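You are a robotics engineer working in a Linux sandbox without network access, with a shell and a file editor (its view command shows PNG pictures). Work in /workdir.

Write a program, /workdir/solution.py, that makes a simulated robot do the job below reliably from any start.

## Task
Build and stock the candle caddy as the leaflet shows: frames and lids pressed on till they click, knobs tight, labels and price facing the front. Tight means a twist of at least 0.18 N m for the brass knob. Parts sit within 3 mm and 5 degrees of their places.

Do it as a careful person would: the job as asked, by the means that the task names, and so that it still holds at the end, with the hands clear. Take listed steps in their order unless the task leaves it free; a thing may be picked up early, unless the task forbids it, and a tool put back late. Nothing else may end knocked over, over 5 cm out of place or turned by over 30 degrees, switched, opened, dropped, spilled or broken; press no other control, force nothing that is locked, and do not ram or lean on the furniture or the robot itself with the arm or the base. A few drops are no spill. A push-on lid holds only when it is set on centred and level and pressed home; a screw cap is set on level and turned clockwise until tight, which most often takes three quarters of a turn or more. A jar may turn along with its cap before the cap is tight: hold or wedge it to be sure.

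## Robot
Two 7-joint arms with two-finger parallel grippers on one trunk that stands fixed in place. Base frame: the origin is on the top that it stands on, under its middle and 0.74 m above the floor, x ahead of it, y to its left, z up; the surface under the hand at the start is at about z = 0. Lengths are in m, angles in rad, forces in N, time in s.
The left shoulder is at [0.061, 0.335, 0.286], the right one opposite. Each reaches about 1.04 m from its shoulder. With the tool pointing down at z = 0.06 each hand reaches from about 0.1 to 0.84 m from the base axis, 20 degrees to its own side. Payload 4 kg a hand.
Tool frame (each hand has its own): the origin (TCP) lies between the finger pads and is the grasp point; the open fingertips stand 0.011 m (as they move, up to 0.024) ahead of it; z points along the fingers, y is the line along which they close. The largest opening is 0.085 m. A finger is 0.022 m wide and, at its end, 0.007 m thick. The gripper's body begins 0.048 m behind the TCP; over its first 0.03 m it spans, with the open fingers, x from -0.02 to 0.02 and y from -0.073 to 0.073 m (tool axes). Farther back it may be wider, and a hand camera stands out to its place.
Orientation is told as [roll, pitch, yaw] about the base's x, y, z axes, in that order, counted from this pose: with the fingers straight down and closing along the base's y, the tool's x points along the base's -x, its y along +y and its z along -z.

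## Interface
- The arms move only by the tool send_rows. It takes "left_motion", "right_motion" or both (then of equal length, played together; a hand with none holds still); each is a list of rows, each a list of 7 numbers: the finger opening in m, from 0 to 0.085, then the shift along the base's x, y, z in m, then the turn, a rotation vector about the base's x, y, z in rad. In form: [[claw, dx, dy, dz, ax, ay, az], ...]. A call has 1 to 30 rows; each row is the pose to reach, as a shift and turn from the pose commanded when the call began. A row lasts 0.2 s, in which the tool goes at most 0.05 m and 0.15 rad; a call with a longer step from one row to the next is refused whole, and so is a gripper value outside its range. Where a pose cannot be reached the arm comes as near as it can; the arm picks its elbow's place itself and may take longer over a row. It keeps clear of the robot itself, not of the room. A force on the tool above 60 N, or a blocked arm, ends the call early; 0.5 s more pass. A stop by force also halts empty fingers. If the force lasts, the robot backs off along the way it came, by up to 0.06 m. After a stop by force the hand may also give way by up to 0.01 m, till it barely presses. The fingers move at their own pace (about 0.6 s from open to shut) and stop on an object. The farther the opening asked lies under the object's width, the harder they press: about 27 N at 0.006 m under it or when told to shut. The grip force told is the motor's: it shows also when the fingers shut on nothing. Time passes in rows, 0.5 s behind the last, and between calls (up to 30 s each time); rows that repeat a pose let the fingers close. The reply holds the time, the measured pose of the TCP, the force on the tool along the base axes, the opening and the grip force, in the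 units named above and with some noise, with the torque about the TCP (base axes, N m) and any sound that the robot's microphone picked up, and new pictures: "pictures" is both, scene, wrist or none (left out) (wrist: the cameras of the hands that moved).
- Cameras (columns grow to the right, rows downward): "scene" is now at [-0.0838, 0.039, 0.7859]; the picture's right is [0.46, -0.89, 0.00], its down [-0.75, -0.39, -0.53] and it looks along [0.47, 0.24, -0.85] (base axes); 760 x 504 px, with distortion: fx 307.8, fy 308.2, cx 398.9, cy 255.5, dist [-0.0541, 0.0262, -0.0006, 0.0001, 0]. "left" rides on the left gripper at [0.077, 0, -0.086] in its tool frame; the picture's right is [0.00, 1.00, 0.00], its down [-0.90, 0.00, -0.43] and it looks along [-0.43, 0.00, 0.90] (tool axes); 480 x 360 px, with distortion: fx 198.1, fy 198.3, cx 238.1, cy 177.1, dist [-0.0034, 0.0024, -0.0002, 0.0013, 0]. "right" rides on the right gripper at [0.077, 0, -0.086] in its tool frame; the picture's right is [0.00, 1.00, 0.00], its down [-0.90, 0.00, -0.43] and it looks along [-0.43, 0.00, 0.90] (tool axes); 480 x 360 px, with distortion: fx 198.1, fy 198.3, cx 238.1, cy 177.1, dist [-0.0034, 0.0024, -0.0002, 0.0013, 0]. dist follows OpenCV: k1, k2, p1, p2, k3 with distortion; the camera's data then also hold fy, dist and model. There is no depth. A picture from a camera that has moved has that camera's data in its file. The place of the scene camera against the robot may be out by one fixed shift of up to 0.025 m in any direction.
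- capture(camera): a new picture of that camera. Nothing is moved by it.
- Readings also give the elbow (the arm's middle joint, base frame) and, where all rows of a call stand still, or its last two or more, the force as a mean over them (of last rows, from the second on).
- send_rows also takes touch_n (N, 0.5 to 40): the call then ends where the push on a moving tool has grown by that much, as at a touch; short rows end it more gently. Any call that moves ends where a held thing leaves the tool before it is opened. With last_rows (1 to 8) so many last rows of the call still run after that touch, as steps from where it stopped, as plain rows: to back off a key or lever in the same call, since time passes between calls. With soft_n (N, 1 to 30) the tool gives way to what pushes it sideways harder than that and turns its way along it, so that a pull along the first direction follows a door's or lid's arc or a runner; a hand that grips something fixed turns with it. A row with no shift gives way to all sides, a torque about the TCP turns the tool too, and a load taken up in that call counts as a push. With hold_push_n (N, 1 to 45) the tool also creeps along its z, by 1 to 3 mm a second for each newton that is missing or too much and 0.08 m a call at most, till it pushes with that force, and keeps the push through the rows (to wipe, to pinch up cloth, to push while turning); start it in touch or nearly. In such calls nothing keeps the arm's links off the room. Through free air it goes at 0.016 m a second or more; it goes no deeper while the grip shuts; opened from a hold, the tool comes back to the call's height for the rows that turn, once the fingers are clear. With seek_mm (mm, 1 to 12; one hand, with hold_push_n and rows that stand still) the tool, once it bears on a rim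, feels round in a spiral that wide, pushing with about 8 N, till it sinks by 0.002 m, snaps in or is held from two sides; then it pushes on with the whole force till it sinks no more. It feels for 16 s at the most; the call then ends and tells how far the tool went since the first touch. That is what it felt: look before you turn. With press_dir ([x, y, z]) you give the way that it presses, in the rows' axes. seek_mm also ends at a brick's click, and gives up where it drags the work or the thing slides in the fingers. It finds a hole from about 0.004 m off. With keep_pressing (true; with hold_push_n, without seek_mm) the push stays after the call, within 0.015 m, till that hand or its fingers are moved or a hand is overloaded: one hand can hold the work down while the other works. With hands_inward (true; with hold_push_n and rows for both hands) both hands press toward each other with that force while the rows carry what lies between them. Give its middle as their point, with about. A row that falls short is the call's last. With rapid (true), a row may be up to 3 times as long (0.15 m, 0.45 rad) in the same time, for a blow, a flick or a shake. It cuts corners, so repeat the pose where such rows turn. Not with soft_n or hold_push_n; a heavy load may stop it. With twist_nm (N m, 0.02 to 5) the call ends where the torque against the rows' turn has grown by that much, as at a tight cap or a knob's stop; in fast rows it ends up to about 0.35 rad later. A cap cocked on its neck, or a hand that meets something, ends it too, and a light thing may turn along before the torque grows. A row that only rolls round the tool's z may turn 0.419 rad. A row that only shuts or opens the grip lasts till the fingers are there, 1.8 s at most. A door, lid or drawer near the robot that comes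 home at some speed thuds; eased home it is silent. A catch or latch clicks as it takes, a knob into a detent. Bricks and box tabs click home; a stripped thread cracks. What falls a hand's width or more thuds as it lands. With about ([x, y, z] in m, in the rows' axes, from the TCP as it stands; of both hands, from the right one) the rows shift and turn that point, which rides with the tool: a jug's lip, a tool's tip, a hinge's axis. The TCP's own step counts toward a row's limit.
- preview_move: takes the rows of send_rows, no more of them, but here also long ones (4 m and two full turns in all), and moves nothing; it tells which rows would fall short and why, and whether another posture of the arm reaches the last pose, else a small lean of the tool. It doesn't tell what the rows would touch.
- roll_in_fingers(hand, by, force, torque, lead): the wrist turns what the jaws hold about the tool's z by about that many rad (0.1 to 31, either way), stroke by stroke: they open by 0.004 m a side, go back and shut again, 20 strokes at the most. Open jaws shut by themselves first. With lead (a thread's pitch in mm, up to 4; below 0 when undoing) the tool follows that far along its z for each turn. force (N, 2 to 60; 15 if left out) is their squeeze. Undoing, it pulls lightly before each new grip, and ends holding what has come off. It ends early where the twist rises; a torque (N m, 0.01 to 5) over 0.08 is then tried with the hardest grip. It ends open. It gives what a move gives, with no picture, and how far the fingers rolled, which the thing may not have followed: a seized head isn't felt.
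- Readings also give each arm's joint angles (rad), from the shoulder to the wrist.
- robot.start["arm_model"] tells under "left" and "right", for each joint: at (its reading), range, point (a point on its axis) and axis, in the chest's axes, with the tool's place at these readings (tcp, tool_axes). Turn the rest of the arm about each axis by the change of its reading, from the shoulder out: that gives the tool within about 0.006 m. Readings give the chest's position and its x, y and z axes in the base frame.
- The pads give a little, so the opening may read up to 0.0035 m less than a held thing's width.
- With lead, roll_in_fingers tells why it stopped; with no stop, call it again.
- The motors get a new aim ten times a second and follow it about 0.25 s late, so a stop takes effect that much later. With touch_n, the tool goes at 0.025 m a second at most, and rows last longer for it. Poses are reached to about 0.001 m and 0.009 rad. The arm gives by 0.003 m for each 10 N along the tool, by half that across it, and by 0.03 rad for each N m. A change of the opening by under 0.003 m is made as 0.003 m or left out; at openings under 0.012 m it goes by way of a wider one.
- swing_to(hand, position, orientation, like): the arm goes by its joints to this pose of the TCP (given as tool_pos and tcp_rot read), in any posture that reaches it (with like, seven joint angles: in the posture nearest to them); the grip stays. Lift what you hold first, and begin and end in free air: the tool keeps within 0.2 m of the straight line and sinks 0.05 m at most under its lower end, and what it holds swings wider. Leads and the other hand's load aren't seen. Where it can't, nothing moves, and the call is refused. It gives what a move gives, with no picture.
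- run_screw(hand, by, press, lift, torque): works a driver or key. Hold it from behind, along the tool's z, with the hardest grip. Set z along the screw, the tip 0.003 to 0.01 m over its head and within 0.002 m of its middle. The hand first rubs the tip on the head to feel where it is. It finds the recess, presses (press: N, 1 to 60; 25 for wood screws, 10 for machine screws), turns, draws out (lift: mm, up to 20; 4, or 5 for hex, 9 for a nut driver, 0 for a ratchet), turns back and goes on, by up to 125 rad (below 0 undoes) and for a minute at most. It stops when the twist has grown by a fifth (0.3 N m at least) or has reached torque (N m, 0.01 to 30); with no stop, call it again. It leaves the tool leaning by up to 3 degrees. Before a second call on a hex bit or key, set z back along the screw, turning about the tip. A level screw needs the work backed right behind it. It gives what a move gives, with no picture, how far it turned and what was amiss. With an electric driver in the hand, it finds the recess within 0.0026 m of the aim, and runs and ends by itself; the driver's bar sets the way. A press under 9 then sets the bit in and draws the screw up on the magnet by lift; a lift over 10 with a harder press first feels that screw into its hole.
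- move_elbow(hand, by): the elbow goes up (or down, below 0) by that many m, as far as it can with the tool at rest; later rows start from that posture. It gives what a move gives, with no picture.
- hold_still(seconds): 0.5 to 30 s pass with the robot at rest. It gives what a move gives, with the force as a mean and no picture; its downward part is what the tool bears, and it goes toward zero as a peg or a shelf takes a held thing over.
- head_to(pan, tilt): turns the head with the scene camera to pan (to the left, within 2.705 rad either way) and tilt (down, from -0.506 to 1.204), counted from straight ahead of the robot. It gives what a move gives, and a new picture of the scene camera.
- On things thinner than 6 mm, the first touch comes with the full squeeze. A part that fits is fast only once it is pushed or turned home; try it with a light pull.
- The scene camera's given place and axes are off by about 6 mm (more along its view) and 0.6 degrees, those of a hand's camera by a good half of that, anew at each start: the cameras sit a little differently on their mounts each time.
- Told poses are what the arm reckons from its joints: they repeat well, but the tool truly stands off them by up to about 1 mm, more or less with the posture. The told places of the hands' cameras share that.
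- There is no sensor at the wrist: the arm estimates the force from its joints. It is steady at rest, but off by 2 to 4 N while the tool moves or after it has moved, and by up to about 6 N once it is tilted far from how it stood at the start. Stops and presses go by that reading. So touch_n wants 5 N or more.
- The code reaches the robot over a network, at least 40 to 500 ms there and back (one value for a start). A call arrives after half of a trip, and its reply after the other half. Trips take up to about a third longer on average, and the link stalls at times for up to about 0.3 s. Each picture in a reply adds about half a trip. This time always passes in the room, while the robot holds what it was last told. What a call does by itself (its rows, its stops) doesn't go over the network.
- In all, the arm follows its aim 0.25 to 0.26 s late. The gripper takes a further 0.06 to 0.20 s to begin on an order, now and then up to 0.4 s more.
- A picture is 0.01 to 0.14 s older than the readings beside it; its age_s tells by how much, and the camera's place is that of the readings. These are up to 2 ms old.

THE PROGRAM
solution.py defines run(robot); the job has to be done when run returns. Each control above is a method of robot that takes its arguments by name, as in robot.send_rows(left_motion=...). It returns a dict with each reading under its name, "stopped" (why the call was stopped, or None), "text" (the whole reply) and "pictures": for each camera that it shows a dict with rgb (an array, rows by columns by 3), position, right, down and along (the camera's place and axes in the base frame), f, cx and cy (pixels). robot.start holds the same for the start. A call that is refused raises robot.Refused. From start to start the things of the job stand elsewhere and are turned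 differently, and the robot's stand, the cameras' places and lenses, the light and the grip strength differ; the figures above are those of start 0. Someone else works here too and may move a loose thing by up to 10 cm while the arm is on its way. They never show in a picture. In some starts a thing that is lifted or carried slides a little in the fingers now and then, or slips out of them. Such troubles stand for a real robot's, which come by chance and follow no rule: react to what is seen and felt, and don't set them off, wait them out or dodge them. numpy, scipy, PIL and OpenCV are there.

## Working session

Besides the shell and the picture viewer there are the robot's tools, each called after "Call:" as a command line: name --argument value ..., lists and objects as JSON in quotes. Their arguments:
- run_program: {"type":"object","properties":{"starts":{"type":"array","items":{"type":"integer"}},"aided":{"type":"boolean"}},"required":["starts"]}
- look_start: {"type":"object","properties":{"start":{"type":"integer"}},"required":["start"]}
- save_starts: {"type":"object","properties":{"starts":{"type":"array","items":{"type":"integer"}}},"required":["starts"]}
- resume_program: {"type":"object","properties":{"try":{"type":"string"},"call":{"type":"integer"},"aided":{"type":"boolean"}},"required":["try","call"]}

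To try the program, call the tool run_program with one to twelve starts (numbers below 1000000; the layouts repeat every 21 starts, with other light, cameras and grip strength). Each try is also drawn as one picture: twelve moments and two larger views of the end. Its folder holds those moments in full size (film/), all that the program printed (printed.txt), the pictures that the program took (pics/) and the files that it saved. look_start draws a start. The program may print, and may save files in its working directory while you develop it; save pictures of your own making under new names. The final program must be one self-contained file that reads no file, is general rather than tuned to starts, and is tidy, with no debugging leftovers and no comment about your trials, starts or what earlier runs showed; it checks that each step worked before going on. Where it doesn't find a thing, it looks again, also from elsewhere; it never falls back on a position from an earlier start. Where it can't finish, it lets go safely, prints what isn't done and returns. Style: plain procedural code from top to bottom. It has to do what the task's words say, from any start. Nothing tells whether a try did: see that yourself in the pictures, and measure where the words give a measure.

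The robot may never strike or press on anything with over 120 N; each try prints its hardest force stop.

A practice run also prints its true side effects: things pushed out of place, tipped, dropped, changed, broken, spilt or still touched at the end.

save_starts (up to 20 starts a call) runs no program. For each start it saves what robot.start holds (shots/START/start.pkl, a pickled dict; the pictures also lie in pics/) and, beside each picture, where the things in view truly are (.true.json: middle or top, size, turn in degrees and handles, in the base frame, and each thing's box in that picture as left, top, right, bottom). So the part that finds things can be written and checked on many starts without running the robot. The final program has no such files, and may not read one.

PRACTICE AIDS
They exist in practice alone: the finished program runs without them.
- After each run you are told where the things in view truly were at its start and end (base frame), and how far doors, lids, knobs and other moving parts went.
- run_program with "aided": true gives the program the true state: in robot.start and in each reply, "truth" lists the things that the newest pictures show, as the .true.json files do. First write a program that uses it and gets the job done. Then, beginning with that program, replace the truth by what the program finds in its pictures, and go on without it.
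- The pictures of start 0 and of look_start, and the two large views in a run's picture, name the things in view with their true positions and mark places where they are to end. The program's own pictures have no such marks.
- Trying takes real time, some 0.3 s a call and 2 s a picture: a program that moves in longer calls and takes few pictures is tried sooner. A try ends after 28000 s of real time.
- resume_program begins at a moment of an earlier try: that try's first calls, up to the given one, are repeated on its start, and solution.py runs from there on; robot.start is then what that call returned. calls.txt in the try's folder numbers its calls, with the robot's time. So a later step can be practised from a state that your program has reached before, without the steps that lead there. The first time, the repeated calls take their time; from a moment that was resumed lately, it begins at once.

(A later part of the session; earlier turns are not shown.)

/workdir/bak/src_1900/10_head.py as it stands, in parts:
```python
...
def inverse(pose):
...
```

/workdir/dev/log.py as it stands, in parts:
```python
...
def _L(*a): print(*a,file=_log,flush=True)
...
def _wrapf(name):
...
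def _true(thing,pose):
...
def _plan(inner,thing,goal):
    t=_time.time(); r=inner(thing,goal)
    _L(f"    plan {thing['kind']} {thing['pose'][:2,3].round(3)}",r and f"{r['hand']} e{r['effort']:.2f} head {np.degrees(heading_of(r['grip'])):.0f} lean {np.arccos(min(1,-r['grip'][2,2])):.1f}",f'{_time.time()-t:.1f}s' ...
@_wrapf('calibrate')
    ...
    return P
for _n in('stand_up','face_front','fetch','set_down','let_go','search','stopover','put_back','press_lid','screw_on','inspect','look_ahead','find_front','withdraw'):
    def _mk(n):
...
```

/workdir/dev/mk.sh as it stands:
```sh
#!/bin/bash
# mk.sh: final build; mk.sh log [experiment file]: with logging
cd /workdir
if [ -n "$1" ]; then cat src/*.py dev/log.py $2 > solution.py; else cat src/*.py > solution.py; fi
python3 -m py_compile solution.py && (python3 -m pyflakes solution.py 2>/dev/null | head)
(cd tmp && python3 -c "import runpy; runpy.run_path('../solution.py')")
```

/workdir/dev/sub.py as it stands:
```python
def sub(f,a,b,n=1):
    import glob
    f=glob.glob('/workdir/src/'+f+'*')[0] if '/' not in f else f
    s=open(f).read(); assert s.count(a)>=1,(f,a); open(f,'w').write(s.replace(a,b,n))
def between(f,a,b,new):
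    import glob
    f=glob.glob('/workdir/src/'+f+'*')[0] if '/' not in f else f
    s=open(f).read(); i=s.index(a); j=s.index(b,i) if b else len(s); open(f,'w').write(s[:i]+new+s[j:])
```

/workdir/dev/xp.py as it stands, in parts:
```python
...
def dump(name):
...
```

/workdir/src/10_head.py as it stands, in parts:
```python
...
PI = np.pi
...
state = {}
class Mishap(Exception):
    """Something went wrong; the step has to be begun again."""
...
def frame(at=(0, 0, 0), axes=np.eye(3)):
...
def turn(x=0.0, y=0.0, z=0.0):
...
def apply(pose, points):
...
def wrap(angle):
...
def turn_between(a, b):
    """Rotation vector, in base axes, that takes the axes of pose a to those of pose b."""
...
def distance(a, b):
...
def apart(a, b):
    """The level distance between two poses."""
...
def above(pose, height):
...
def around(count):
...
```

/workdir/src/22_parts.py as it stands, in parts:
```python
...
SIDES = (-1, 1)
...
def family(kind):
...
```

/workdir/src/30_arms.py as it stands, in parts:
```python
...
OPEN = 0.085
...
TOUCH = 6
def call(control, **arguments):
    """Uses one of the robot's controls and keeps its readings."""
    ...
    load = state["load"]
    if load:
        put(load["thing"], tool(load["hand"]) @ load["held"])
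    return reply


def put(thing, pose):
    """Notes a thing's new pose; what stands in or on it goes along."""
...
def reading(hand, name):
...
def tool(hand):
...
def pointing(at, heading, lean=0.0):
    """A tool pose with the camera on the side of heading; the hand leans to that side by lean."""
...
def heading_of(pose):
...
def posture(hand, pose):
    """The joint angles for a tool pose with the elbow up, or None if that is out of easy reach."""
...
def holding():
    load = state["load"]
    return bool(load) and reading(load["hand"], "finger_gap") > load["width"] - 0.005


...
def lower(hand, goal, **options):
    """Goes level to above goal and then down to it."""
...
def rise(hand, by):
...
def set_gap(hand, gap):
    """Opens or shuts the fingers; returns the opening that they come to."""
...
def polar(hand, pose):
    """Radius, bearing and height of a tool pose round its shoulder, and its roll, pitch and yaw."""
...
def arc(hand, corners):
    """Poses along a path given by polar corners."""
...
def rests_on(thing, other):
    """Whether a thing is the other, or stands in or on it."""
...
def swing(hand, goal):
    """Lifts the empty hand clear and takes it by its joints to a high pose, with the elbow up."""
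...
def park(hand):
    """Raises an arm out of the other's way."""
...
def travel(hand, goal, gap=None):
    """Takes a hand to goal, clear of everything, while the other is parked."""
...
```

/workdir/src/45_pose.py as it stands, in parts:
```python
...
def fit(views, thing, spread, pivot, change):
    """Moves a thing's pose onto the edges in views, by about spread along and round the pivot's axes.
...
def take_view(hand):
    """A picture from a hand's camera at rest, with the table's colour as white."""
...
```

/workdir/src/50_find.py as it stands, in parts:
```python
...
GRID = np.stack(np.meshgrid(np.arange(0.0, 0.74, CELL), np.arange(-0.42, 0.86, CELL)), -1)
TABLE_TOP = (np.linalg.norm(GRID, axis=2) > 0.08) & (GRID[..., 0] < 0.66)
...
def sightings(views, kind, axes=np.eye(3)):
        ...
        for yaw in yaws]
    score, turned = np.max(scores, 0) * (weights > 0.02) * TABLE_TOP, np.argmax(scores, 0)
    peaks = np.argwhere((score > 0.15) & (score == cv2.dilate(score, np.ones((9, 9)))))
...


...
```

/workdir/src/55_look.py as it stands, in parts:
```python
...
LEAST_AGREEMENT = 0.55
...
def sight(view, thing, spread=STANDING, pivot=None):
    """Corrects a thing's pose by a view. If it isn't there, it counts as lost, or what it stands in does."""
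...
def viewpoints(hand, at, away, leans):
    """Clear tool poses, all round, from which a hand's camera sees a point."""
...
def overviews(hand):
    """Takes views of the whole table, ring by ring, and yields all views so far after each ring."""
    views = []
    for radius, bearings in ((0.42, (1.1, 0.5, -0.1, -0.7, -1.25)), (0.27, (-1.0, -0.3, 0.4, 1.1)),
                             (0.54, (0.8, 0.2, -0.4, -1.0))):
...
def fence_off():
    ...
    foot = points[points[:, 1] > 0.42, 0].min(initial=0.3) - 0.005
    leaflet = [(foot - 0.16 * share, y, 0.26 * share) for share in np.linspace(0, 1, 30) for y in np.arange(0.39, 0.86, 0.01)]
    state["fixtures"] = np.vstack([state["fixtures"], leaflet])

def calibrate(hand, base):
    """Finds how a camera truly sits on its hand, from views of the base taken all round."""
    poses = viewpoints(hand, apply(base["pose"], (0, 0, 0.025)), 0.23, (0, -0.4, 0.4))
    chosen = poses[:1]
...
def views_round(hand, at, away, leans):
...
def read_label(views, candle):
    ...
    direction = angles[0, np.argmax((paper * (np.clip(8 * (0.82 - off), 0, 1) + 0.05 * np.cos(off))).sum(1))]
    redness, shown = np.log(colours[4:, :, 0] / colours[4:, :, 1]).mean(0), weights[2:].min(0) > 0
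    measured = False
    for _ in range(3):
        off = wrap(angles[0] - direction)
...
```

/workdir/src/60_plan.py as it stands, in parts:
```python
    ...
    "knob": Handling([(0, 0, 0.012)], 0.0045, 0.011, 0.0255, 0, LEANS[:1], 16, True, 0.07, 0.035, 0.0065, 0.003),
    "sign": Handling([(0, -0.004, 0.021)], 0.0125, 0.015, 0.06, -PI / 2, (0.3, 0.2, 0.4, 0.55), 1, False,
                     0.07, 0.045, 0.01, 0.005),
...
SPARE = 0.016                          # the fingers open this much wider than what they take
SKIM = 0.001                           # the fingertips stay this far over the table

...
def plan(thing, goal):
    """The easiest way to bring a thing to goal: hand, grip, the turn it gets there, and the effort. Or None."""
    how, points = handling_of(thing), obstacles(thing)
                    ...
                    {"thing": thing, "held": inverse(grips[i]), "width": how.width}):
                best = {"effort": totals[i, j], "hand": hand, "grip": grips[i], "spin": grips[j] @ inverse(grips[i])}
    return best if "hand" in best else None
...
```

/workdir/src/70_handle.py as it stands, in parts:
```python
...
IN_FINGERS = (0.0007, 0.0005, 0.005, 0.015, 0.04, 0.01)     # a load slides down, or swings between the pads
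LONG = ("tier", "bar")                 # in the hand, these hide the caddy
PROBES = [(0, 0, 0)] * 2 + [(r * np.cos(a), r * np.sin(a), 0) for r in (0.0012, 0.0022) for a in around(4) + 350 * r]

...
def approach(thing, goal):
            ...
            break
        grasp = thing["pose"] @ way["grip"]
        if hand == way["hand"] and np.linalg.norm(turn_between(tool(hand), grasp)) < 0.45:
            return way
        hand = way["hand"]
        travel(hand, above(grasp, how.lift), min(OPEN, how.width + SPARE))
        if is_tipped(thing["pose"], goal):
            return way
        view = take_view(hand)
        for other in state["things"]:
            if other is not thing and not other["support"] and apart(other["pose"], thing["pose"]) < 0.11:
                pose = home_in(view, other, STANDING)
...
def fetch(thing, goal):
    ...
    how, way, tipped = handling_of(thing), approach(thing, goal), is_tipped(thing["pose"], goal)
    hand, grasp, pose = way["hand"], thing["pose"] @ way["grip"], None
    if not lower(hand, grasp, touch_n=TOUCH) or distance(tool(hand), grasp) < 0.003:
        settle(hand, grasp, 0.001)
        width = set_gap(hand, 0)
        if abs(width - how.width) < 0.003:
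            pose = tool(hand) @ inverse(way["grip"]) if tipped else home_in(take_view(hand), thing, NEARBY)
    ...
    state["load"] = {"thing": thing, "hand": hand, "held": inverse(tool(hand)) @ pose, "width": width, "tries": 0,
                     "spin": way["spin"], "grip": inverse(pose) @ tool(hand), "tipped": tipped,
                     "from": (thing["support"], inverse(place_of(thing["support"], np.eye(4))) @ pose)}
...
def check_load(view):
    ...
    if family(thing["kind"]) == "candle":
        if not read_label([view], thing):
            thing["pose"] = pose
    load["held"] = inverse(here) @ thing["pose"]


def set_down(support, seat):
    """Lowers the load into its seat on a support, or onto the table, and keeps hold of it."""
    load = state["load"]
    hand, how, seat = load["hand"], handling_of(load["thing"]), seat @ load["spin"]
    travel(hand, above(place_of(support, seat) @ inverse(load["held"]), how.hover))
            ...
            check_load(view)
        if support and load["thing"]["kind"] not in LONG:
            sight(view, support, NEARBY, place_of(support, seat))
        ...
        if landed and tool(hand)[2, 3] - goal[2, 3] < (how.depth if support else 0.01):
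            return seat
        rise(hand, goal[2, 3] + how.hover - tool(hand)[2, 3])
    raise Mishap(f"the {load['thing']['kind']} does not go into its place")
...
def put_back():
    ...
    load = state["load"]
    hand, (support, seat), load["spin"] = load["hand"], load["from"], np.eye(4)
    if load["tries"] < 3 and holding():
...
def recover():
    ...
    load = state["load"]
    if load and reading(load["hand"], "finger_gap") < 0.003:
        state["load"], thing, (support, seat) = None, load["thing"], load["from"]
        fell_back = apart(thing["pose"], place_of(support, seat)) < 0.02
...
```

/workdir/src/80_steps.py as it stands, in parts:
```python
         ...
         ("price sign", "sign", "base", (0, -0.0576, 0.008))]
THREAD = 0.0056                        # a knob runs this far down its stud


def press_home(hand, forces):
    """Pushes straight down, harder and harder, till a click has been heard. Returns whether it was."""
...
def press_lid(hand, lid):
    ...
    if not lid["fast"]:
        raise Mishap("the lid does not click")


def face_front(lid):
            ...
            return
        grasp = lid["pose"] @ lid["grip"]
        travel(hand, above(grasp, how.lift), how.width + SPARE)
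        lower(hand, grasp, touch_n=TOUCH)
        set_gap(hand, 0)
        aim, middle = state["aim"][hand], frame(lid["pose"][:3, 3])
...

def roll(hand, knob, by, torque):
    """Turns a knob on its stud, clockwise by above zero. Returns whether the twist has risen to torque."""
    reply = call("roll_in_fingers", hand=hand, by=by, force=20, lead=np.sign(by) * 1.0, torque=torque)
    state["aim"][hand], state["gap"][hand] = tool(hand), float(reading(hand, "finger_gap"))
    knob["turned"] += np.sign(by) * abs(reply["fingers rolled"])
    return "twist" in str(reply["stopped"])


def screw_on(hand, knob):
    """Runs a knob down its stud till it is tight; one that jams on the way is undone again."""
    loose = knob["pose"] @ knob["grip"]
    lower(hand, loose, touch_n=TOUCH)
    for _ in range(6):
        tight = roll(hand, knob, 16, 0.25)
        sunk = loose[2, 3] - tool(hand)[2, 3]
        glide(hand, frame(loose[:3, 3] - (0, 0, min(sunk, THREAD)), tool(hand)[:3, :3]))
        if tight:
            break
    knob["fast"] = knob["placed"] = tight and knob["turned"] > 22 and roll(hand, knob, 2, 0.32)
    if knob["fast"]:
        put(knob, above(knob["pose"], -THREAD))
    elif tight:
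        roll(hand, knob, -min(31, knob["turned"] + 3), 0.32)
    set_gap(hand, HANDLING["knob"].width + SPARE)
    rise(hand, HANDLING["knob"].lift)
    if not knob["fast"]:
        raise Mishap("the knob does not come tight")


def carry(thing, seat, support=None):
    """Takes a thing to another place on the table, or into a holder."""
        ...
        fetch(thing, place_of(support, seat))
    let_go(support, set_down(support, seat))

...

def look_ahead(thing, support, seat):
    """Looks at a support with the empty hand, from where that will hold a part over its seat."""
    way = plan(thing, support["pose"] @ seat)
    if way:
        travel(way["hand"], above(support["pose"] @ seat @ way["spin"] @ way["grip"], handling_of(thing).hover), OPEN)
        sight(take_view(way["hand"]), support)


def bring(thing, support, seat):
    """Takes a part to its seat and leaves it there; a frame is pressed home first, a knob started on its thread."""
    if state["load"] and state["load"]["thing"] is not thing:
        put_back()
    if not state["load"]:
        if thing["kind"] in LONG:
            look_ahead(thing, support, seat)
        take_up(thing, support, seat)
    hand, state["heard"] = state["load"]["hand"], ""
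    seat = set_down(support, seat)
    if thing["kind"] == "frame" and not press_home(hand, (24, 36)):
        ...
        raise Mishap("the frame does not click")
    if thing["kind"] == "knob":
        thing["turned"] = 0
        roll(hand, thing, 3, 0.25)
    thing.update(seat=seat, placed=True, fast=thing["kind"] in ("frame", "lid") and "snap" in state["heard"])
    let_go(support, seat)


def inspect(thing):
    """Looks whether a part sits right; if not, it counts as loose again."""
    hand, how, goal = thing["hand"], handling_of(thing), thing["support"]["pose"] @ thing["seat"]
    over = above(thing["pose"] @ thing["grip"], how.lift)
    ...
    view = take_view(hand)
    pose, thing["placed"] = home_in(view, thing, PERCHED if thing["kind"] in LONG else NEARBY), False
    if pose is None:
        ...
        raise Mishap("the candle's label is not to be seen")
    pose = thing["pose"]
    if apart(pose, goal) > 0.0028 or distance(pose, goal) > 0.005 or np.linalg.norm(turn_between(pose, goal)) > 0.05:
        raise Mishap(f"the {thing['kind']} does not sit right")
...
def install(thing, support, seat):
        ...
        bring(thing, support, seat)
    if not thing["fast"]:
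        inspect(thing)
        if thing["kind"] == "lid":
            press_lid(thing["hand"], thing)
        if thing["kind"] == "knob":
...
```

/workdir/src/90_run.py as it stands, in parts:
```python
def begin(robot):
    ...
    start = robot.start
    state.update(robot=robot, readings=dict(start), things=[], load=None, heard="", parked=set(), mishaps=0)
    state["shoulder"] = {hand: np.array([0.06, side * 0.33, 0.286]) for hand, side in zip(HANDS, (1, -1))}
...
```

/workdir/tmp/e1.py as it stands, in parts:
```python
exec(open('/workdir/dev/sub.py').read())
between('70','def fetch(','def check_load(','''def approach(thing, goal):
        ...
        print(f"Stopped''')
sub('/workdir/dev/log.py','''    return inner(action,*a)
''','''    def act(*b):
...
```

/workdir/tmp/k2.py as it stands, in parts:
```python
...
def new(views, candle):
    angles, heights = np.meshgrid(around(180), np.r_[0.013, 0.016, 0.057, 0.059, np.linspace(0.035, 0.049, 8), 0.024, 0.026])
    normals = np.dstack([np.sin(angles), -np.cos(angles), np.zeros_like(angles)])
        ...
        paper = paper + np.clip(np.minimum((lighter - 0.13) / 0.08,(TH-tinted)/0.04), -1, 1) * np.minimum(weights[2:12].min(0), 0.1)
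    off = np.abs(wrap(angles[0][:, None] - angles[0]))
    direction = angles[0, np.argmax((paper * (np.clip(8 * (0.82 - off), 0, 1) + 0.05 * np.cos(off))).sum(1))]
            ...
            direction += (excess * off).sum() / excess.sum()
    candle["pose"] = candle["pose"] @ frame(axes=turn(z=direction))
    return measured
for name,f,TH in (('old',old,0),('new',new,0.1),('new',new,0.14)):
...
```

```bash
cd /workdir; cp -r src bak/src_2200; cat > tmp/e2.py <<'EOF'
exec(open('/workdir/dev/sub.py').read())
# --- grip closing
sub('60','''SKIM = 0.001 ''','''SQUEEZE = 0.0075                       # and are told to shut this much narrower
SKIM = 0.001 ''')
sub('30','load["width"] - 0.005','load["width"] - 0.004')
sub('70','width = set_gap(hand, 0)','width = set_gap(hand, how.width - SQUEEZE)')
sub('80','''        set_gap(hand, 0)
        aim, middle''','''        set_gap(hand, how.width - SQUEEZE)
        aim, middle''')
sub('70','''    if load and reading(load["hand"], "finger_gap") < 0.003:
''','''    if load:
        call("hold_still", seconds=0.5)
    if load and reading(load["hand"], "finger_gap") < state["gap"][load["hand"]] + 0.002:
''')
# --- no spin
sub('60','"""The easiest way to bring a thing to goal: hand, grip, the turn it gets there, and the effort. Or None."""',
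 '"""The easiest way to bring a thing to goal: effort, hand, its pose at the thing and its grip at goal. Or None."""')
sub('60','"grip": grips[i], "spin": grips[j] @ inverse(grips[i])}','"grasp": thing["pose"] @ grips[i], "grip": grips[j]}')
sub('70','''        grasp = thing["pose"] @ way["grip"]
        if hand == way["hand"] and np.linalg.norm(turn_between(tool(hand), grasp)) < 0.45:''','''        if hand == way["hand"] and np.linalg.norm(turn_between(tool(hand), way["grasp"])) < 0.45:''')
sub('70','travel(hand, above(grasp, how.lift), min(OPEN, how.width + SPARE))','travel(hand, above(way["grasp"], how.lift), min(OPEN, how.width + SPARE))')
sub('70','if other is not thing and not other["support"] and','if not other["support"] and not rests_on(thing, other) and')
sub('70','''    hand, grasp, pose = way["hand"], thing["pose"] @ way["grip"], None
''','''    hand, grasp, pose = way["hand"], way["grasp"], None
    thing["pose"] = grasp @ inverse(way["grip"])       # a part that fits in several directions has no front of its own
''')
sub('70','"spin": way["spin"], ','')
sub('70','''    hand, how, seat = load["hand"], handling_of(load["thing"]), seat @ load["spin"]''','''    hand, how = load["hand"], handling_of(load["thing"])''')
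sub('70','''            return seat
''','''            return
''')
sub('70','''    hand, (support, seat), load["spin"] = load["hand"], load["from"], np.eye(4)''','''    hand, (support, seat) = load["hand"], load["from"]''')
sub('80','''    let_go(support, set_down(support, seat))''','''    set_down(support, seat)
    let_go(support, seat)''')
sub('80','    seat = set_down(support, seat)','    set_down(support, seat)')
# --- probes, sign
sub('70','''LONG = ("tier", "bar")                 # in the hand, these hide the caddy
PROBES = [(0, 0, 0)] * 2 + [(r * np.cos(a), r * np.sin(a), 0) for r in (0.0012, 0.0022) for a in around(4) + 350 * r]''',
'''HIDING = ("tier", "bar", "knob")       # in the hand, these hide their seats
PROBES = [0.0013 * side * np.array([x, y, 0])
          for x, y in ((0, 0), (0, 1), (1, 0), (0, 2), (1.2, 1.2), (1.2, -1.2), (2, 0)) for side in SIDES]''')
sub('70','not in LONG','not in HIDING')
sub('80','if thing["kind"] in LONG:','if thing["kind"] in HIDING:')
sub('80','PERCHED if thing["kind"] in LONG else NEARBY','PERCHED if thing["kind"] in ("tier", "bar") else NEARBY')
sub('60','(0, -0.004, 0.021)','(0, -0.006, 0.021)')
between('80','def look_ahead(','def bring(','''def look_ahead(thing, support, seat):
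    """Looks at a seat with the empty hand: at a stud from all round, else from where the hand will hold the part."""
    goal = support["pose"] @ seat
    way = plan(thing, goal)
    if way and thing["kind"] == "knob":
        views = max(views_round(way["hand"], goal[:3, 3], 0.17, (0, -0.3, 0.3)), key=len, default=[])
        pose, agreement, _ = fit(views, support, NEARBY, goal, np.zeros(6))
        if agreement < LEAST_AGREEMENT:
            state["base"]["lost"] = True
            raise Mishap("the stud is not where it was")
        put(support, pose)
    elif way:
        travel(way["hand"], above(goal @ way["grip"], handling_of(thing).hover), OPEN)
        sight(take_view(way["hand"]), support)


''')
# --- knob
sub('80','''THREAD = 0.0056                        # a knob runs this far down its stud''','''THREAD, PITCH = 0.0056, 0.001          # a knob runs this far down its stud in all, and in each turn''')
between('80','def roll(','def carry(','''def roll(hand, knob, by, torque):
    """Turns a knob on its stud, clockwise by above zero. Returns whether the twist has risen to torque."""
    reply = call("roll_in_fingers", hand=hand, by=by, force=20, lead=1000 * PITCH * np.sign(by), torque=torque)
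    state["aim"][hand] = tool(hand)
    knob["turned"] = max(0, knob["turned"] + reply["fingers rolled"])
    set_gap(hand, HANDLING["knob"].width + SPARE)
    return "twist" in str(reply["stopped"])


def screw_on(hand, knob):
    """Runs a knob down its stud till it is tight; where it jams on the way, it is backed off a turn."""
    loose, tight = knob["pose"] @ knob["grip"], False
    hover_over(knob)
    for _ in range(10):
        sunk = min(THREAD, PITCH * knob["turned"] / (2 * PI))
        lower(hand, frame(loose[:3, 3] - (0, 0, sunk), tool(hand)[:3, :3]), touch_n=TOUCH)
        if tight and sunk > 0.6 * THREAD:
            roll(hand, knob, 2, 0.32)
            put(knob, above(knob["pose"], -THREAD))
            knob["fast"] = True
            break
        tight = roll(hand, knob, -2 * PI if tight else 16, 0.25) and not tight
    rise(hand, HANDLING["knob"].lift)
    if not knob["fast"]:
        knob["placed"] = PITCH * knob["turned"] / (2 * PI) < 2 * THREAD      # else it has not taken to the thread
        raise Mishap("the knob does not come tight")


''')
sub('80','''def press_home(''','''def hover_over(thing):
    """Brings the hand that has set a part down over it again, with the fingers open."""
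    how = handling_of(thing)
    over, opening = above(thing["pose"] @ thing["grip"], how.lift), min(OPEN, how.width + SPARE)
    if distance(tool(thing["hand"]), over) > 0.025 or state["gap"][thing["hand"]] != opening:
        travel(thing["hand"], over, opening)


def press_home(''')
sub('80','''        grasp = lid["pose"] @ lid["grip"]
        travel(hand, above(grasp, how.lift), how.width + SPARE)
        lower(hand, grasp, touch_n=TOUCH)
''','''        hover_over(lid)
        lower(hand, lid["pose"] @ lid["grip"], touch_n=TOUCH)
''')
between('80','''    hand, how, goal = thing["hand"], handling_of(thing), thing["support"]["pose"] @ thing["seat"]''','''    view = take_view(hand)
    pose, thing["placed"]''','''    hand, goal = thing["hand"], thing["support"]["pose"] @ thing["seat"]
    hover_over(thing)
''')
sub('80','''    pose = thing["pose"]
    if apart(pose, goal) > 0.0028 or distance(pose, goal) > 0.005 or np.linalg.norm(turn_between(pose, goal)) > 0.05:''',
'''    pose, askew = thing["pose"], 0.2 if family(thing["kind"]) == "candle" else 0.05     # a candle is trued by its lid
    if apart(pose, goal) > 0.0028 or distance(pose, goal) > 0.005 or np.linalg.norm(turn_between(pose, goal)) > askew:''')
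between('80','''    if not thing["fast"]:
        inspect''','''    if thing["kind"] == "lid":
        face_front''','''    if thing["kind"] == "knob":
        screw_on(thing["hand"], thing)
    elif not thing["fast"]:
        inspect(thing)
        if thing["kind"] == "lid":
            press_lid(thing["hand"], thing)
''')
sub('80','''        raise Mishap("the lid does not click")
''','''        raise Mishap("the lid does not click")
    put(lid, lid["support"]["pose"] @ lid["seat"])
''')
# --- label
between('55','''    angles, heights = np.meshgrid(around(180)''','''    off = np.abs(wrap(angles[0][:, None]''','''    glass, middle, foot = (0.013, 0.016, 0.057, 0.059), np.linspace(0.035, 0.049, 8), (0.024, 0.026)
    angles, heights = np.meshgrid(around(180), np.r_[glass, middle, foot])
    normals = np.dstack([np.sin(angles), -np.cos(angles), np.zeros_like(angles)])
    paper = 0                          # above zero where the label's height is untinted, and lighter than the glass
    for view in views:
        colours, weights = colours_at(view, candle, 0.0235 * normals + heights[..., None] * (0, 0, 1), normals)
        redness, facing = np.log(colours[4:, :, 0] / colours[4:, :, 1]), weights[2:12].min(0)
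        lighter = np.log(colours[4:12, :, 0].mean(0) / colours[:4, :, 0].mean(0))
        likeness = np.minimum((lighter - 0.13) / 0.08, (0.14 - np.abs(redness).min(0)) / 0.04)
        paper = paper + np.clip(likeness, -1, 1) * np.minimum(facing, 0.1)
''')
sub('55','''    redness, shown = np.log(colours[4:, :, 0] / colours[4:, :, 1]).mean(0), weights[2:].min(0) > 0
    measured = False
''','''    redness, shown, measured = redness[:8].mean(0), facing > 0, False
''')
sub('55','''    candle["pose"] = candle["pose"] @ frame(axes=turn(z=direction))
''','''    if measured or not candle.get("front"):
        candle["pose"] = candle["pose"] @ frame(axes=turn(z=direction))
''')
sub('70','''        if not read_label([view], thing):
            thing["pose"] = pose
''','''        read_label([view], thing)
''')
# --- calibration
between('55','''    poses = viewpoints(hand, apply(base["pose"], (0, 0, 0.025))''','''    views = []
    for pose in sorted(chosen''','''    poses = [pose for side in SIDES
             for pose in viewpoints(hand, apply(base["pose"], (0.07 * side, 0, 0.025)), 0.24, (0, -0.4, 0.4))]
    chosen = poses[:1]
    while 0 < len(chosen) < 8:
        chosen.append(max(poses, key=lambda pose: min(np.linalg.norm((pose - other)[:3] * (1, 1, 3, 8))
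                                                      for other in chosen)))
''')
# --- leaflet
between('55','''    leaflet = [(foot''','''def calibrate''','''    leaflet = [(x, y, min(0.27, 1.6 * (foot - x))) for x in np.arange(foot, -0.1, -0.007) for y in np.arange(0.39, 0.86, 0.01)]
    state["fixtures"] = np.vstack([state["fixtures"], leaflet])
    state["open"] = TABLE_TOP & ((GRID[..., 0] > foot - 0.03) | (GRID[..., 1] < 0.37))


''')
sub('50','(weights > 0.02) * TABLE_TOP','(weights > 0.02) * state["open"]')
sub('90','''parked=set(), mishaps=0)''','''parked=set(), mishaps=0,
                 open=TABLE_TOP)''')
sub('/workdir/dev/log.py',"""np.degrees(heading_of(r['grip']))""","""np.degrees(heading_of(inverse(thing['pose'])@r['grasp']))""")
sub('/workdir/dev/log.py',"""for _n in('stand_up',""","""@_wrapf('look_ahead')
def _la(inner,thing,support,seat):
    _S['fits']=[]; Q=support['pose']; inner(thing,support,seat)
    if thing['kind']=='knob' and _S['fits']: r=_S['fits'][-1]; _L(f"    stud@{_S['calls']} q{r[1]:.2f} n{r[2]} moved {(1000*(r[0]-Q)[:3,3]).round(1)}",_true(support,r[0]))
for _n in('stand_up',""")
EOF
python3 tmp/e2.py; dev/mk.sh log; grep -n "spin" src/*.py; cat dev/ex9.py | head -50; cat dev/resume.py
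```

```text
src/60_plan.py:38:    spins = [frame(axes=turn(z=direction)) for direction in around(max(how.directions, 2 * tipped))]
src/60_plan.py:40:        grips = [spin @ pointing(point, how.heading, lean) for spin in spins]

def _topple(thing,axes):
    places=list(islice(free_places(thing,axes),40)); E=[effort_of(thing,p) for p in places]
    _L('TOPPLE',thing['kind'],min(E),_pp(places[np.argmin(E)]))
    carry(thing,places[np.argmin(E)])
def _drop(thing,tilt):
    places=list(islice(free_places(thing,UPRIGHT),40)); places=[p for p in places if clearance([BOUNDS[thing['kind']]],p,obstacles(thing))>0.04] or places
    E=[effort_of(thing,p) for p in places]; place=places[np.argmin(E)]
    fetch(thing,place); L=state['load']; h=L['hand']
    goal=above(place@L['spin']@frame(axes=turn(x=tilt)),0.012)
    travel(h,above(goal@inverse(L['held']),0.03)); glide(h,goal@inverse(L['held']))
    state['load']=None; set_gap(h,OPEN); rise(h,0.08)
def _experiment(robot):
    begin(robot); survey()
    state['base']=next(t for t in state['things'] if t['kind']=='base')
    for hand in HANDS[::-1]: persist(calibrate,hand,state['base'])
    K=lambda k,i=0:[t for t in state['things'] if t['kind']==k][i]
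    for thing,turns,seat in PLAN(K):
        _os.makedirs('states',exist_ok=True)
        _pickle.dump(({k:v for k,v in state.items() if k not in('robot','readings')},[]),open(f"states/{_S['calls']}.pkl",'wb'))
        _L('=====',thing['kind'],_S['calls'])
        try:
            if thing['kind']=='sign': find_front('left',thing)
            for axes in turns:
                if isinstance(axes,float): _drop(thing,axes)
                else: _topple(thing,axes)
            m=middle_of(thing['kind'],thing['pose']); _L('TOPPLED',_pp(thing['pose']))
            if thing['kind'] in('frame','sign'): thing['pose']=thing['holder'][0]['pose']@thing['holder'][1]; thing['support']=thing['holder'][0]
            else: thing['pose']=upright(m[0,3]+0.03,m[1,3]-0.02,0,0)
            search('left',thing)
            for _ in range(3):
                if lean_of(thing['pose'])>0.3: stand_up(thing,state['base'],frame(seat))
            _L('RESULT',thing['kind'],_pp(thing['pose']))
        except Mishap as e:
            _L('FAILED',e)
            if state['load']:
                h=state['load']['hand']; state['load']=None; set_gap(h,OPEN); rise(h,0.05)
    withdraw()
PLAN=lambda K:[(K('knob'),[ON_SIDE],(0,0,0)),(K('brown candle'),[ON_SIDE],(0,0,0)),(K('lid'),[ON_SIDE],(0,0,0)),(K('sign'),[-0.5],(0,-0.0576,0.008))]

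def _experiment(robot):
    begin(robot)
    st,used=_pickle.load(open(RESUME,'rb')); state.update(st); _S['calls']=int(RESUME.split('/')[-1][:-4])
    done=dict(zip(['base']+[s[0] for s in STEPS],used))
    try:
        for name, kind, support, at in STEPS[len(used)-1:UPTO]:
            if kind == "tier": persist(make_room)
            part = easiest(kind, done[support]["pose"] @ frame(at), done.values())
            persist(install, part, done[support], frame(at))
            done[name] = part
        for thing in state["things"]:
            if "home" in thing:
                persist(carry, thing, thing["home"])
        print("The caddy is built and stocked.")
    except Mishap as mishap:
        print(f"Stopped: {mishap}.")
    withdraw()
```

```bash
cd /workdir; cat > dev/ex10.py <<'EOF'

def _experiment(robot):
    begin(robot); park('left'); park('right')
    out=[]
    def probe(hand,P,Q):
        aim=state['aim'][hand]; poses=arc(hand,[polar(hand,aim),polar(hand,P)])[::3][-12:]+[P]; n=len(poses); poses+=[frame(P[:3,3]+(Q[:3,3]-P[:3,3])*k/16,P[:3,:3]) for k in range(1,17)]
        rows=[[0.04,*map(float,p[:3,3]-aim[:3,3]),*map(float,turn_between(aim,p))] for p in poses]
        try: r=robot.preview_move(**{hand+'_motion':rows}); out.append((hand,poses,n,r['text']))
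        except robot.Refused as e: out.append((hand,poses,n,'REFUSED '+str(e)))
    swing('right',pointing((0.3,0.05,0.38),0.5)); state['parked'].discard('right')
    S=state['shoulder']['left']
    for z in (0.02,0.15,0.3):
        for bearing in (-0.3,-0.9):
            for heading,lean in ((0,0),(1.5,0),(2.6,0),(-1.2,0),(-1.2,0.4),(1.9,-0.4)):
                d=np.array([np.cos(bearing),np.sin(bearing),0]); c=np.array([*S[:2],z])
                probe('right',pointing(c+0.22*d,heading,lean),pointing(c+0.06*d,heading,lean))
    park('right'); swing('left',pointing((0.4,0.3,0.38),0.0))
    for z in (0.02,0.15):
        for bearing in (0.6,-0.6):
            for heading,lean in ((0,0),(1.5,0),(0,0.4),(1.5,0.6),(-1.5,0.6)):
                d=np.array([np.cos(bearing),np.sin(bearing),0]); c=np.array([*S[:2],z])
                probe('left',pointing(c+0.30*d,bearing+heading,lean),pointing(c+0.06*d,bearing+heading,lean))
    _pickle.dump(out,open('probe.pkl','wb'))
EOF
dev/mk.sh log dev/ex10.py
```

```text
(no output)
```

Call:
run_program --starts '[10]' --aided true

```text
start 10: the program ran to its end; ended at 50 s after 63 calls; force stops 0; side effects: none; picture: runs/028_start10/film.png
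truly, at the start (base frame, m): caddy base middle [0.297, 0.232, 0.018], turned 80.0 degrees; upper tier middle [0.449, 0.277, 0.014], turned 92.0 degrees; wooden handle bar middle [0.161, 0.358, 0.008], turned -88.0 degrees; small brown candle middle [0.342, 0.488, 0.031], turned 136.0 degrees; small green candle middle [0.315, 0.57, 0.031], turned 59.0 degrees; small brown candle middle [0.356, 0.686, 0.031], turned 116.0 degrees; small green candle middle [0.262, 0.451, 0.031], turned 62.0 degrees; small brown candle middle [0.232, 0.581, 0.031], turned 143.0 degrees; chalk price sign middle [0.477, 0.678, 0.023], turned 59.0 degrees; end frame middle [0.248, -0.095, 0.131], turned 119.0 degrees; brass knob middle [0.463, 0.481, 0.012], turned -115.0 degrees; end frame middle [0.204, -0.016, 0.131], turned 119.0 degrees; brass knob middle [0.493, 0.576, 0.012], turned 119.0 degrees; small candle lid middle [0.457, 0.056, 0.009], turned 77.0 degrees; small candle lid middle [0.427, -0.045, 0.009], turned 98.0 degrees; small candle lid middle [0.445, -0.192, 0.009], turned 86.0 degrees
truly, at the end (base frame, m): caddy base middle [0.297, 0.232, 0.018], turned 80.0 degrees; upper tier middle [0.449, 0.277, 0.014], turned 92.0 degrees; wooden handle bar middle [0.161, 0.358, 0.008], turned -88.0 degrees; small brown candle middle [0.342, 0.488, 0.031], turned 136.0 degrees; small green candle middle [0.315, 0.57, 0.031], turned 59.0 degrees; small brown candle middle [0.356, 0.686, 0.031], turned 116.0 degrees; small green candle middle [0.262, 0.451, 0.031], turned 62.0 degrees; small brown candle middle [0.232, 0.581, 0.031], turned 143.0 degrees; chalk price sign middle [0.477, 0.678, 0.023], turned 59.0 degrees; end frame middle [0.248, -0.095, 0.131], turned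 119.0 degrees; brass knob middle [0.463, 0.481, 0.012], turned -115.0 degrees; end frame middle [0.204, -0.016, 0.131], turned 119.0 degrees; brass knob middle [0.493, 0.576, 0.012], turned 119.0 degrees; small candle lid middle [0.457, 0.056, 0.009], turned 77.0 degrees; small candle lid middle [0.427, -0.045, 0.009], turned 98.0 degrees; small candle lid middle [0.445, -0.192, 0.009], turned 86.0 degrees
```

```bash
cd /workdir; cat > tmp/k3.py <<'EOF'
exec(open('/workdir/dev/eng.py').read())
import re
O=pickle.load(open('/workdir/runs/028_start10/probe.pkl','rb')); S=np.array([0.06,0.33]); state['shoulder']={'left':np.array([0.06,0.33,0.286]),'right':np.array([0.06,-0.33,0.286])}
print(O[0][3][:700])
for hand,poses,n,text in O:
    m=re.search(r'row (\d+): ([^;]*);',text)
    if not m: print(hand,text[:80]); continue
    k=int(m[1]); P=poses[k-1]
    ax=[np.linalg.norm(apply(P,(0,0,-b))[:2]-S) for b in (0,0.08,0.31)]; cam=np.linalg.norm(apply(P,(0.07,0,-0.1))[:2]-S)
    print(hand[0],'z%.2f'%P[2,3],'head %.1f lean %.1f'%(heading_of(P),np.arccos(-P[2,2])),'row',k-n,'axis',(1000*np.array(ax)).round(),'cam %.0f'%(1000*cam),m[2][-22:],'' if posture(hand,P) is not None else 'NOPOSTURE')
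EOF
python3 tmp/k3.py
```

```text
right hand would fall short: row 16, 17, 18, 19, 20, 21 (row 16: the arm would meet the other arm; short by 0.004 m and 0.0 rad; no clear posture reaches the last pose from here)
r z0.02 head -0.0 lean 0.0 row 11 axis [110. 110. 110.] cam 178 uld meet the other arm 
r z0.02 head 1.5 lean 0.0 row 10 axis [120. 120. 120.] cam 124  meet the robot's body 
r z0.02 head 2.6 lean 0.0 row 7 axis [150. 150. 150.] cam 84  meet the robot's body 
r z0.02 head -1.2 lean 0.0 row 11 axis [110. 110. 110.] cam 163 uld meet the other arm 
r z0.02 head -1.2 lean 0.4 row 14 axis [ 80. 102. 182.] cam 165  meet the robot's body 
r z0.02 head 1.9 lean 0.4 row 13 axis [ 90. 111. 188.] cam 78  meet the robot's body 
r z0.02 head -0.0 lean 0.0 row 11 axis [110. 110. 110.] cam 163 uld meet the other arm 
r z0.02 head 1.5 lean 0.0 row 9 axis [130. 130. 130.] cam 92  meet the robot's body 
r z0.02 head 2.6 lean 0.0 row 8 axis [140. 140. 140.] cam 78  meet the robot's body 
r z0.02 head -1.2 lean 0.0 row 11 axis [110. 110. 110.] cam 178 uld meet the other arm 
r z0.02 head -1.2 lean 0.4 row 15 axis [ 70. 100. 189.] cam 172  meet the robot's body 
r z0.02 head 1.9 lean 0.4 row 12 axis [100. 130. 218.] cam 76  meet the robot's body 
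r z0.15 head -0.0 lean 0.0 row 11 axis [110. 110. 110.] cam 178 uld meet the other arm 
r z0.15 head 1.5 lean 0.0 row 10 axis [120. 120. 120.] cam 124  meet the robot's body 
r z0.15 head 2.6 lean 0.0 row 7 axis [150. 150. 150.] cam 84 uld meet the other arm 
r z0.15 head -1.2 lean 0.0 row 12 axis [100. 100. 100.] cam 154  meet the robot's body 
r z0.15 head -1.2 lean 0.4 row 13 axis [ 90. 112. 190.] cam 174  meet the robot's body 
r z0.15 head 1.9 lean 0.4 row 12 axis [100. 121. 197.] cam 87 uld meet the other arm 
r z0.15 head -0.0 lean 0.0 row 12 axis [100. 100. 100.] cam 154  meet the robot's body 
r z0.15 head 1.5 lean 0.0 row 8 axis [140. 140. 140.] cam 100 uld meet the other arm 
r z0.15 head 2.6 lean 0.0 row 8 axis [140. 140. 140.] cam 78 uld meet the other arm 
r z0.15 head -1.2 lean 0.0 row 11 axis [110. 110. 110.] cam 178 uld meet the other arm 
r z0.15 head -1.2 lean 0.4 row 15 axis [ 70. 100. 189.] cam 172 uld meet the other arm 
r z0.15 head 1.9 lean 0.4 row 11 axis [110. 140. 227.] cam 86 uld meet the other arm 
r z0.30 head -0.0 lean 0.0 row 16 axis [60. 60. 60.] cam 129 uld meet the other arm NOPOSTURE
r z0.30 head 1.5 lean 0.0 row 10 axis [120. 120. 120.] cam 124 uld meet the other arm NOPOSTURE
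r z0.30 head 2.6 lean 0.0 row 12 axis [100. 100. 100.] cam 36 uld meet the other arm NOPOSTURE
r z0.30 head -1.2 lean 0.0 row 12 axis [100. 100. 100.] cam 154 uld meet the other arm NOPOSTURE
r z0.30 head -1.2 lean 0.4 row 11 axis [110. 132. 208.] cam 192 uld meet the other arm 
r z0.30 head 1.9 lean 0.4 row 11 axis [110. 131. 206.] cam 97 uld meet the other arm 
r z0.30 head -0.0 lean 0.0 row 12 axis [100. 100. 100.] cam 154 uld meet the other arm 
r z0.30 head 1.5 lean 0.0 row 13 axis [90. 90. 90.] cam 61 uld meet the other arm 
r z0.30 head 2.6 lean 0.0 row 11 axis [110. 110. 110.] cam 51 uld meet the other arm 
r z0.30 head -1.2 lean 0.0 row 15 axis [70. 70. 70.] cam 138 uld meet the other arm 
r z0.30 head -1.2 lean 0.4 row 15 axis [ 70. 100. 189.] cam 172 uld meet the other arm 
r z0.30 head 1.9 lean 0.4 row 15 axis [ 70. 100. 188.] cam 47 uld meet the other arm 
l z0.02 head 0.6 lean nan row 5 axis [225. 225. 225.] cam 295 (1 is at the shoulder) NOPOSTURE
l z0.02 head 2.1 lean 0.0 row 5 axis [225. 225. 225.] cam 240 (1 is at the shoulder) NOPOSTURE
l z0.02 head 0.6 lean 0.4 row 13 axis [105. 136. 226.] cam 208 (1 is at the shoulder) NOPOSTURE
l z0.02 head 2.1 lean 0.6 row 11 axis [135. 145. 228.] cam 183 (1 is at the shoulder) NOPOSTURE
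l z0.02 head -0.9 lean 0.6 row 11 axis [135. 145. 228.] cam 183 (1 is at the shoulder) NOPOSTURE
l z0.02 head -0.6 lean 0.0 row 5 axis [225. 225. 225.] cam 295 (1 is at the shoulder) NOPOSTURE
l z0.02 head 0.9 lean 0.0 row 5 axis [225. 225. 225.] cam 240 (1 is at the shoulder) NOPOSTURE
l z0.02 head -0.6 lean 0.4 row 13 axis [105. 136. 226.] cam 208 (1 is at the shoulder) NOPOSTURE
l z0.02 head 0.9 lean 0.6 row 11 axis [135. 145. 228.] cam 183 (1 is at the shoulder) NOPOSTURE
l z0.02 head -2.1 lean 0.6 row 11 axis [135. 145. 228.] cam 183 (1 is at the shoulder) NOPOSTURE
l z0.15 head 0.6 lean nan row 10 axis [150. 150. 150.] cam 220 (1 is at the shoulder) NOPOSTURE
l z0.15 head 2.1 lean 0.0 row 10 axis [150. 150. 150.] cam 170 (1 is at the shoulder) NOPOSTURE
l z0.15 head 0.6 lean 0.4 row 16 axis [ 60.  91. 181.] cam 163  meet the robot's body NOPOSTURE
l z0.15 head 2.1 lean 0.6 row 12 axis [120. 131. 219.] cam 171  meet the robot's body NOPOSTURE
l z0.15 head -0.9 lean 0.6 row 12 axis [120. 131. 219.] cam 171  meet the robot's body NOPOSTURE
l z0.15 head -0.6 lean 0.0 row 10 axis [150. 150. 150.] cam 220 (1 is at the shoulder) NOPOSTURE
l z0.15 head 0.9 lean 0.0 row 10 axis [150. 150. 150.] cam 170 (1 is at the shoulder) NOPOSTURE
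l z0.15 head -0.6 lean 0.4 row 16 axis [ 60.  91. 181.] cam 163  meet the robot's body NOPOSTURE
l z0.15 head 0.9 lean 0.6 row 12 axis [120. 131. 219.] cam 171  meet the robot's body NOPOSTURE
l z0.15 head -2.1 lean 0.6 row 12 axis [120. 131. 219.] cam 171  meet the robot's body NOPOSTURE/workdir/tmp/k3.py:10: RuntimeWarning: invalid value encountered in arccos
  print(hand[0],'z%.2f'%P[2,3],'head %.1f lean %.1f'%(heading_of(P),np.arccos(-P[2,2])),'row',k-n,'axis',(1000*np.array(ax)).round(),'cam %.0f'%(1000*cam),m[2][-22:],'' if posture(hand,P) is not None else 'NOPOSTURE')
```

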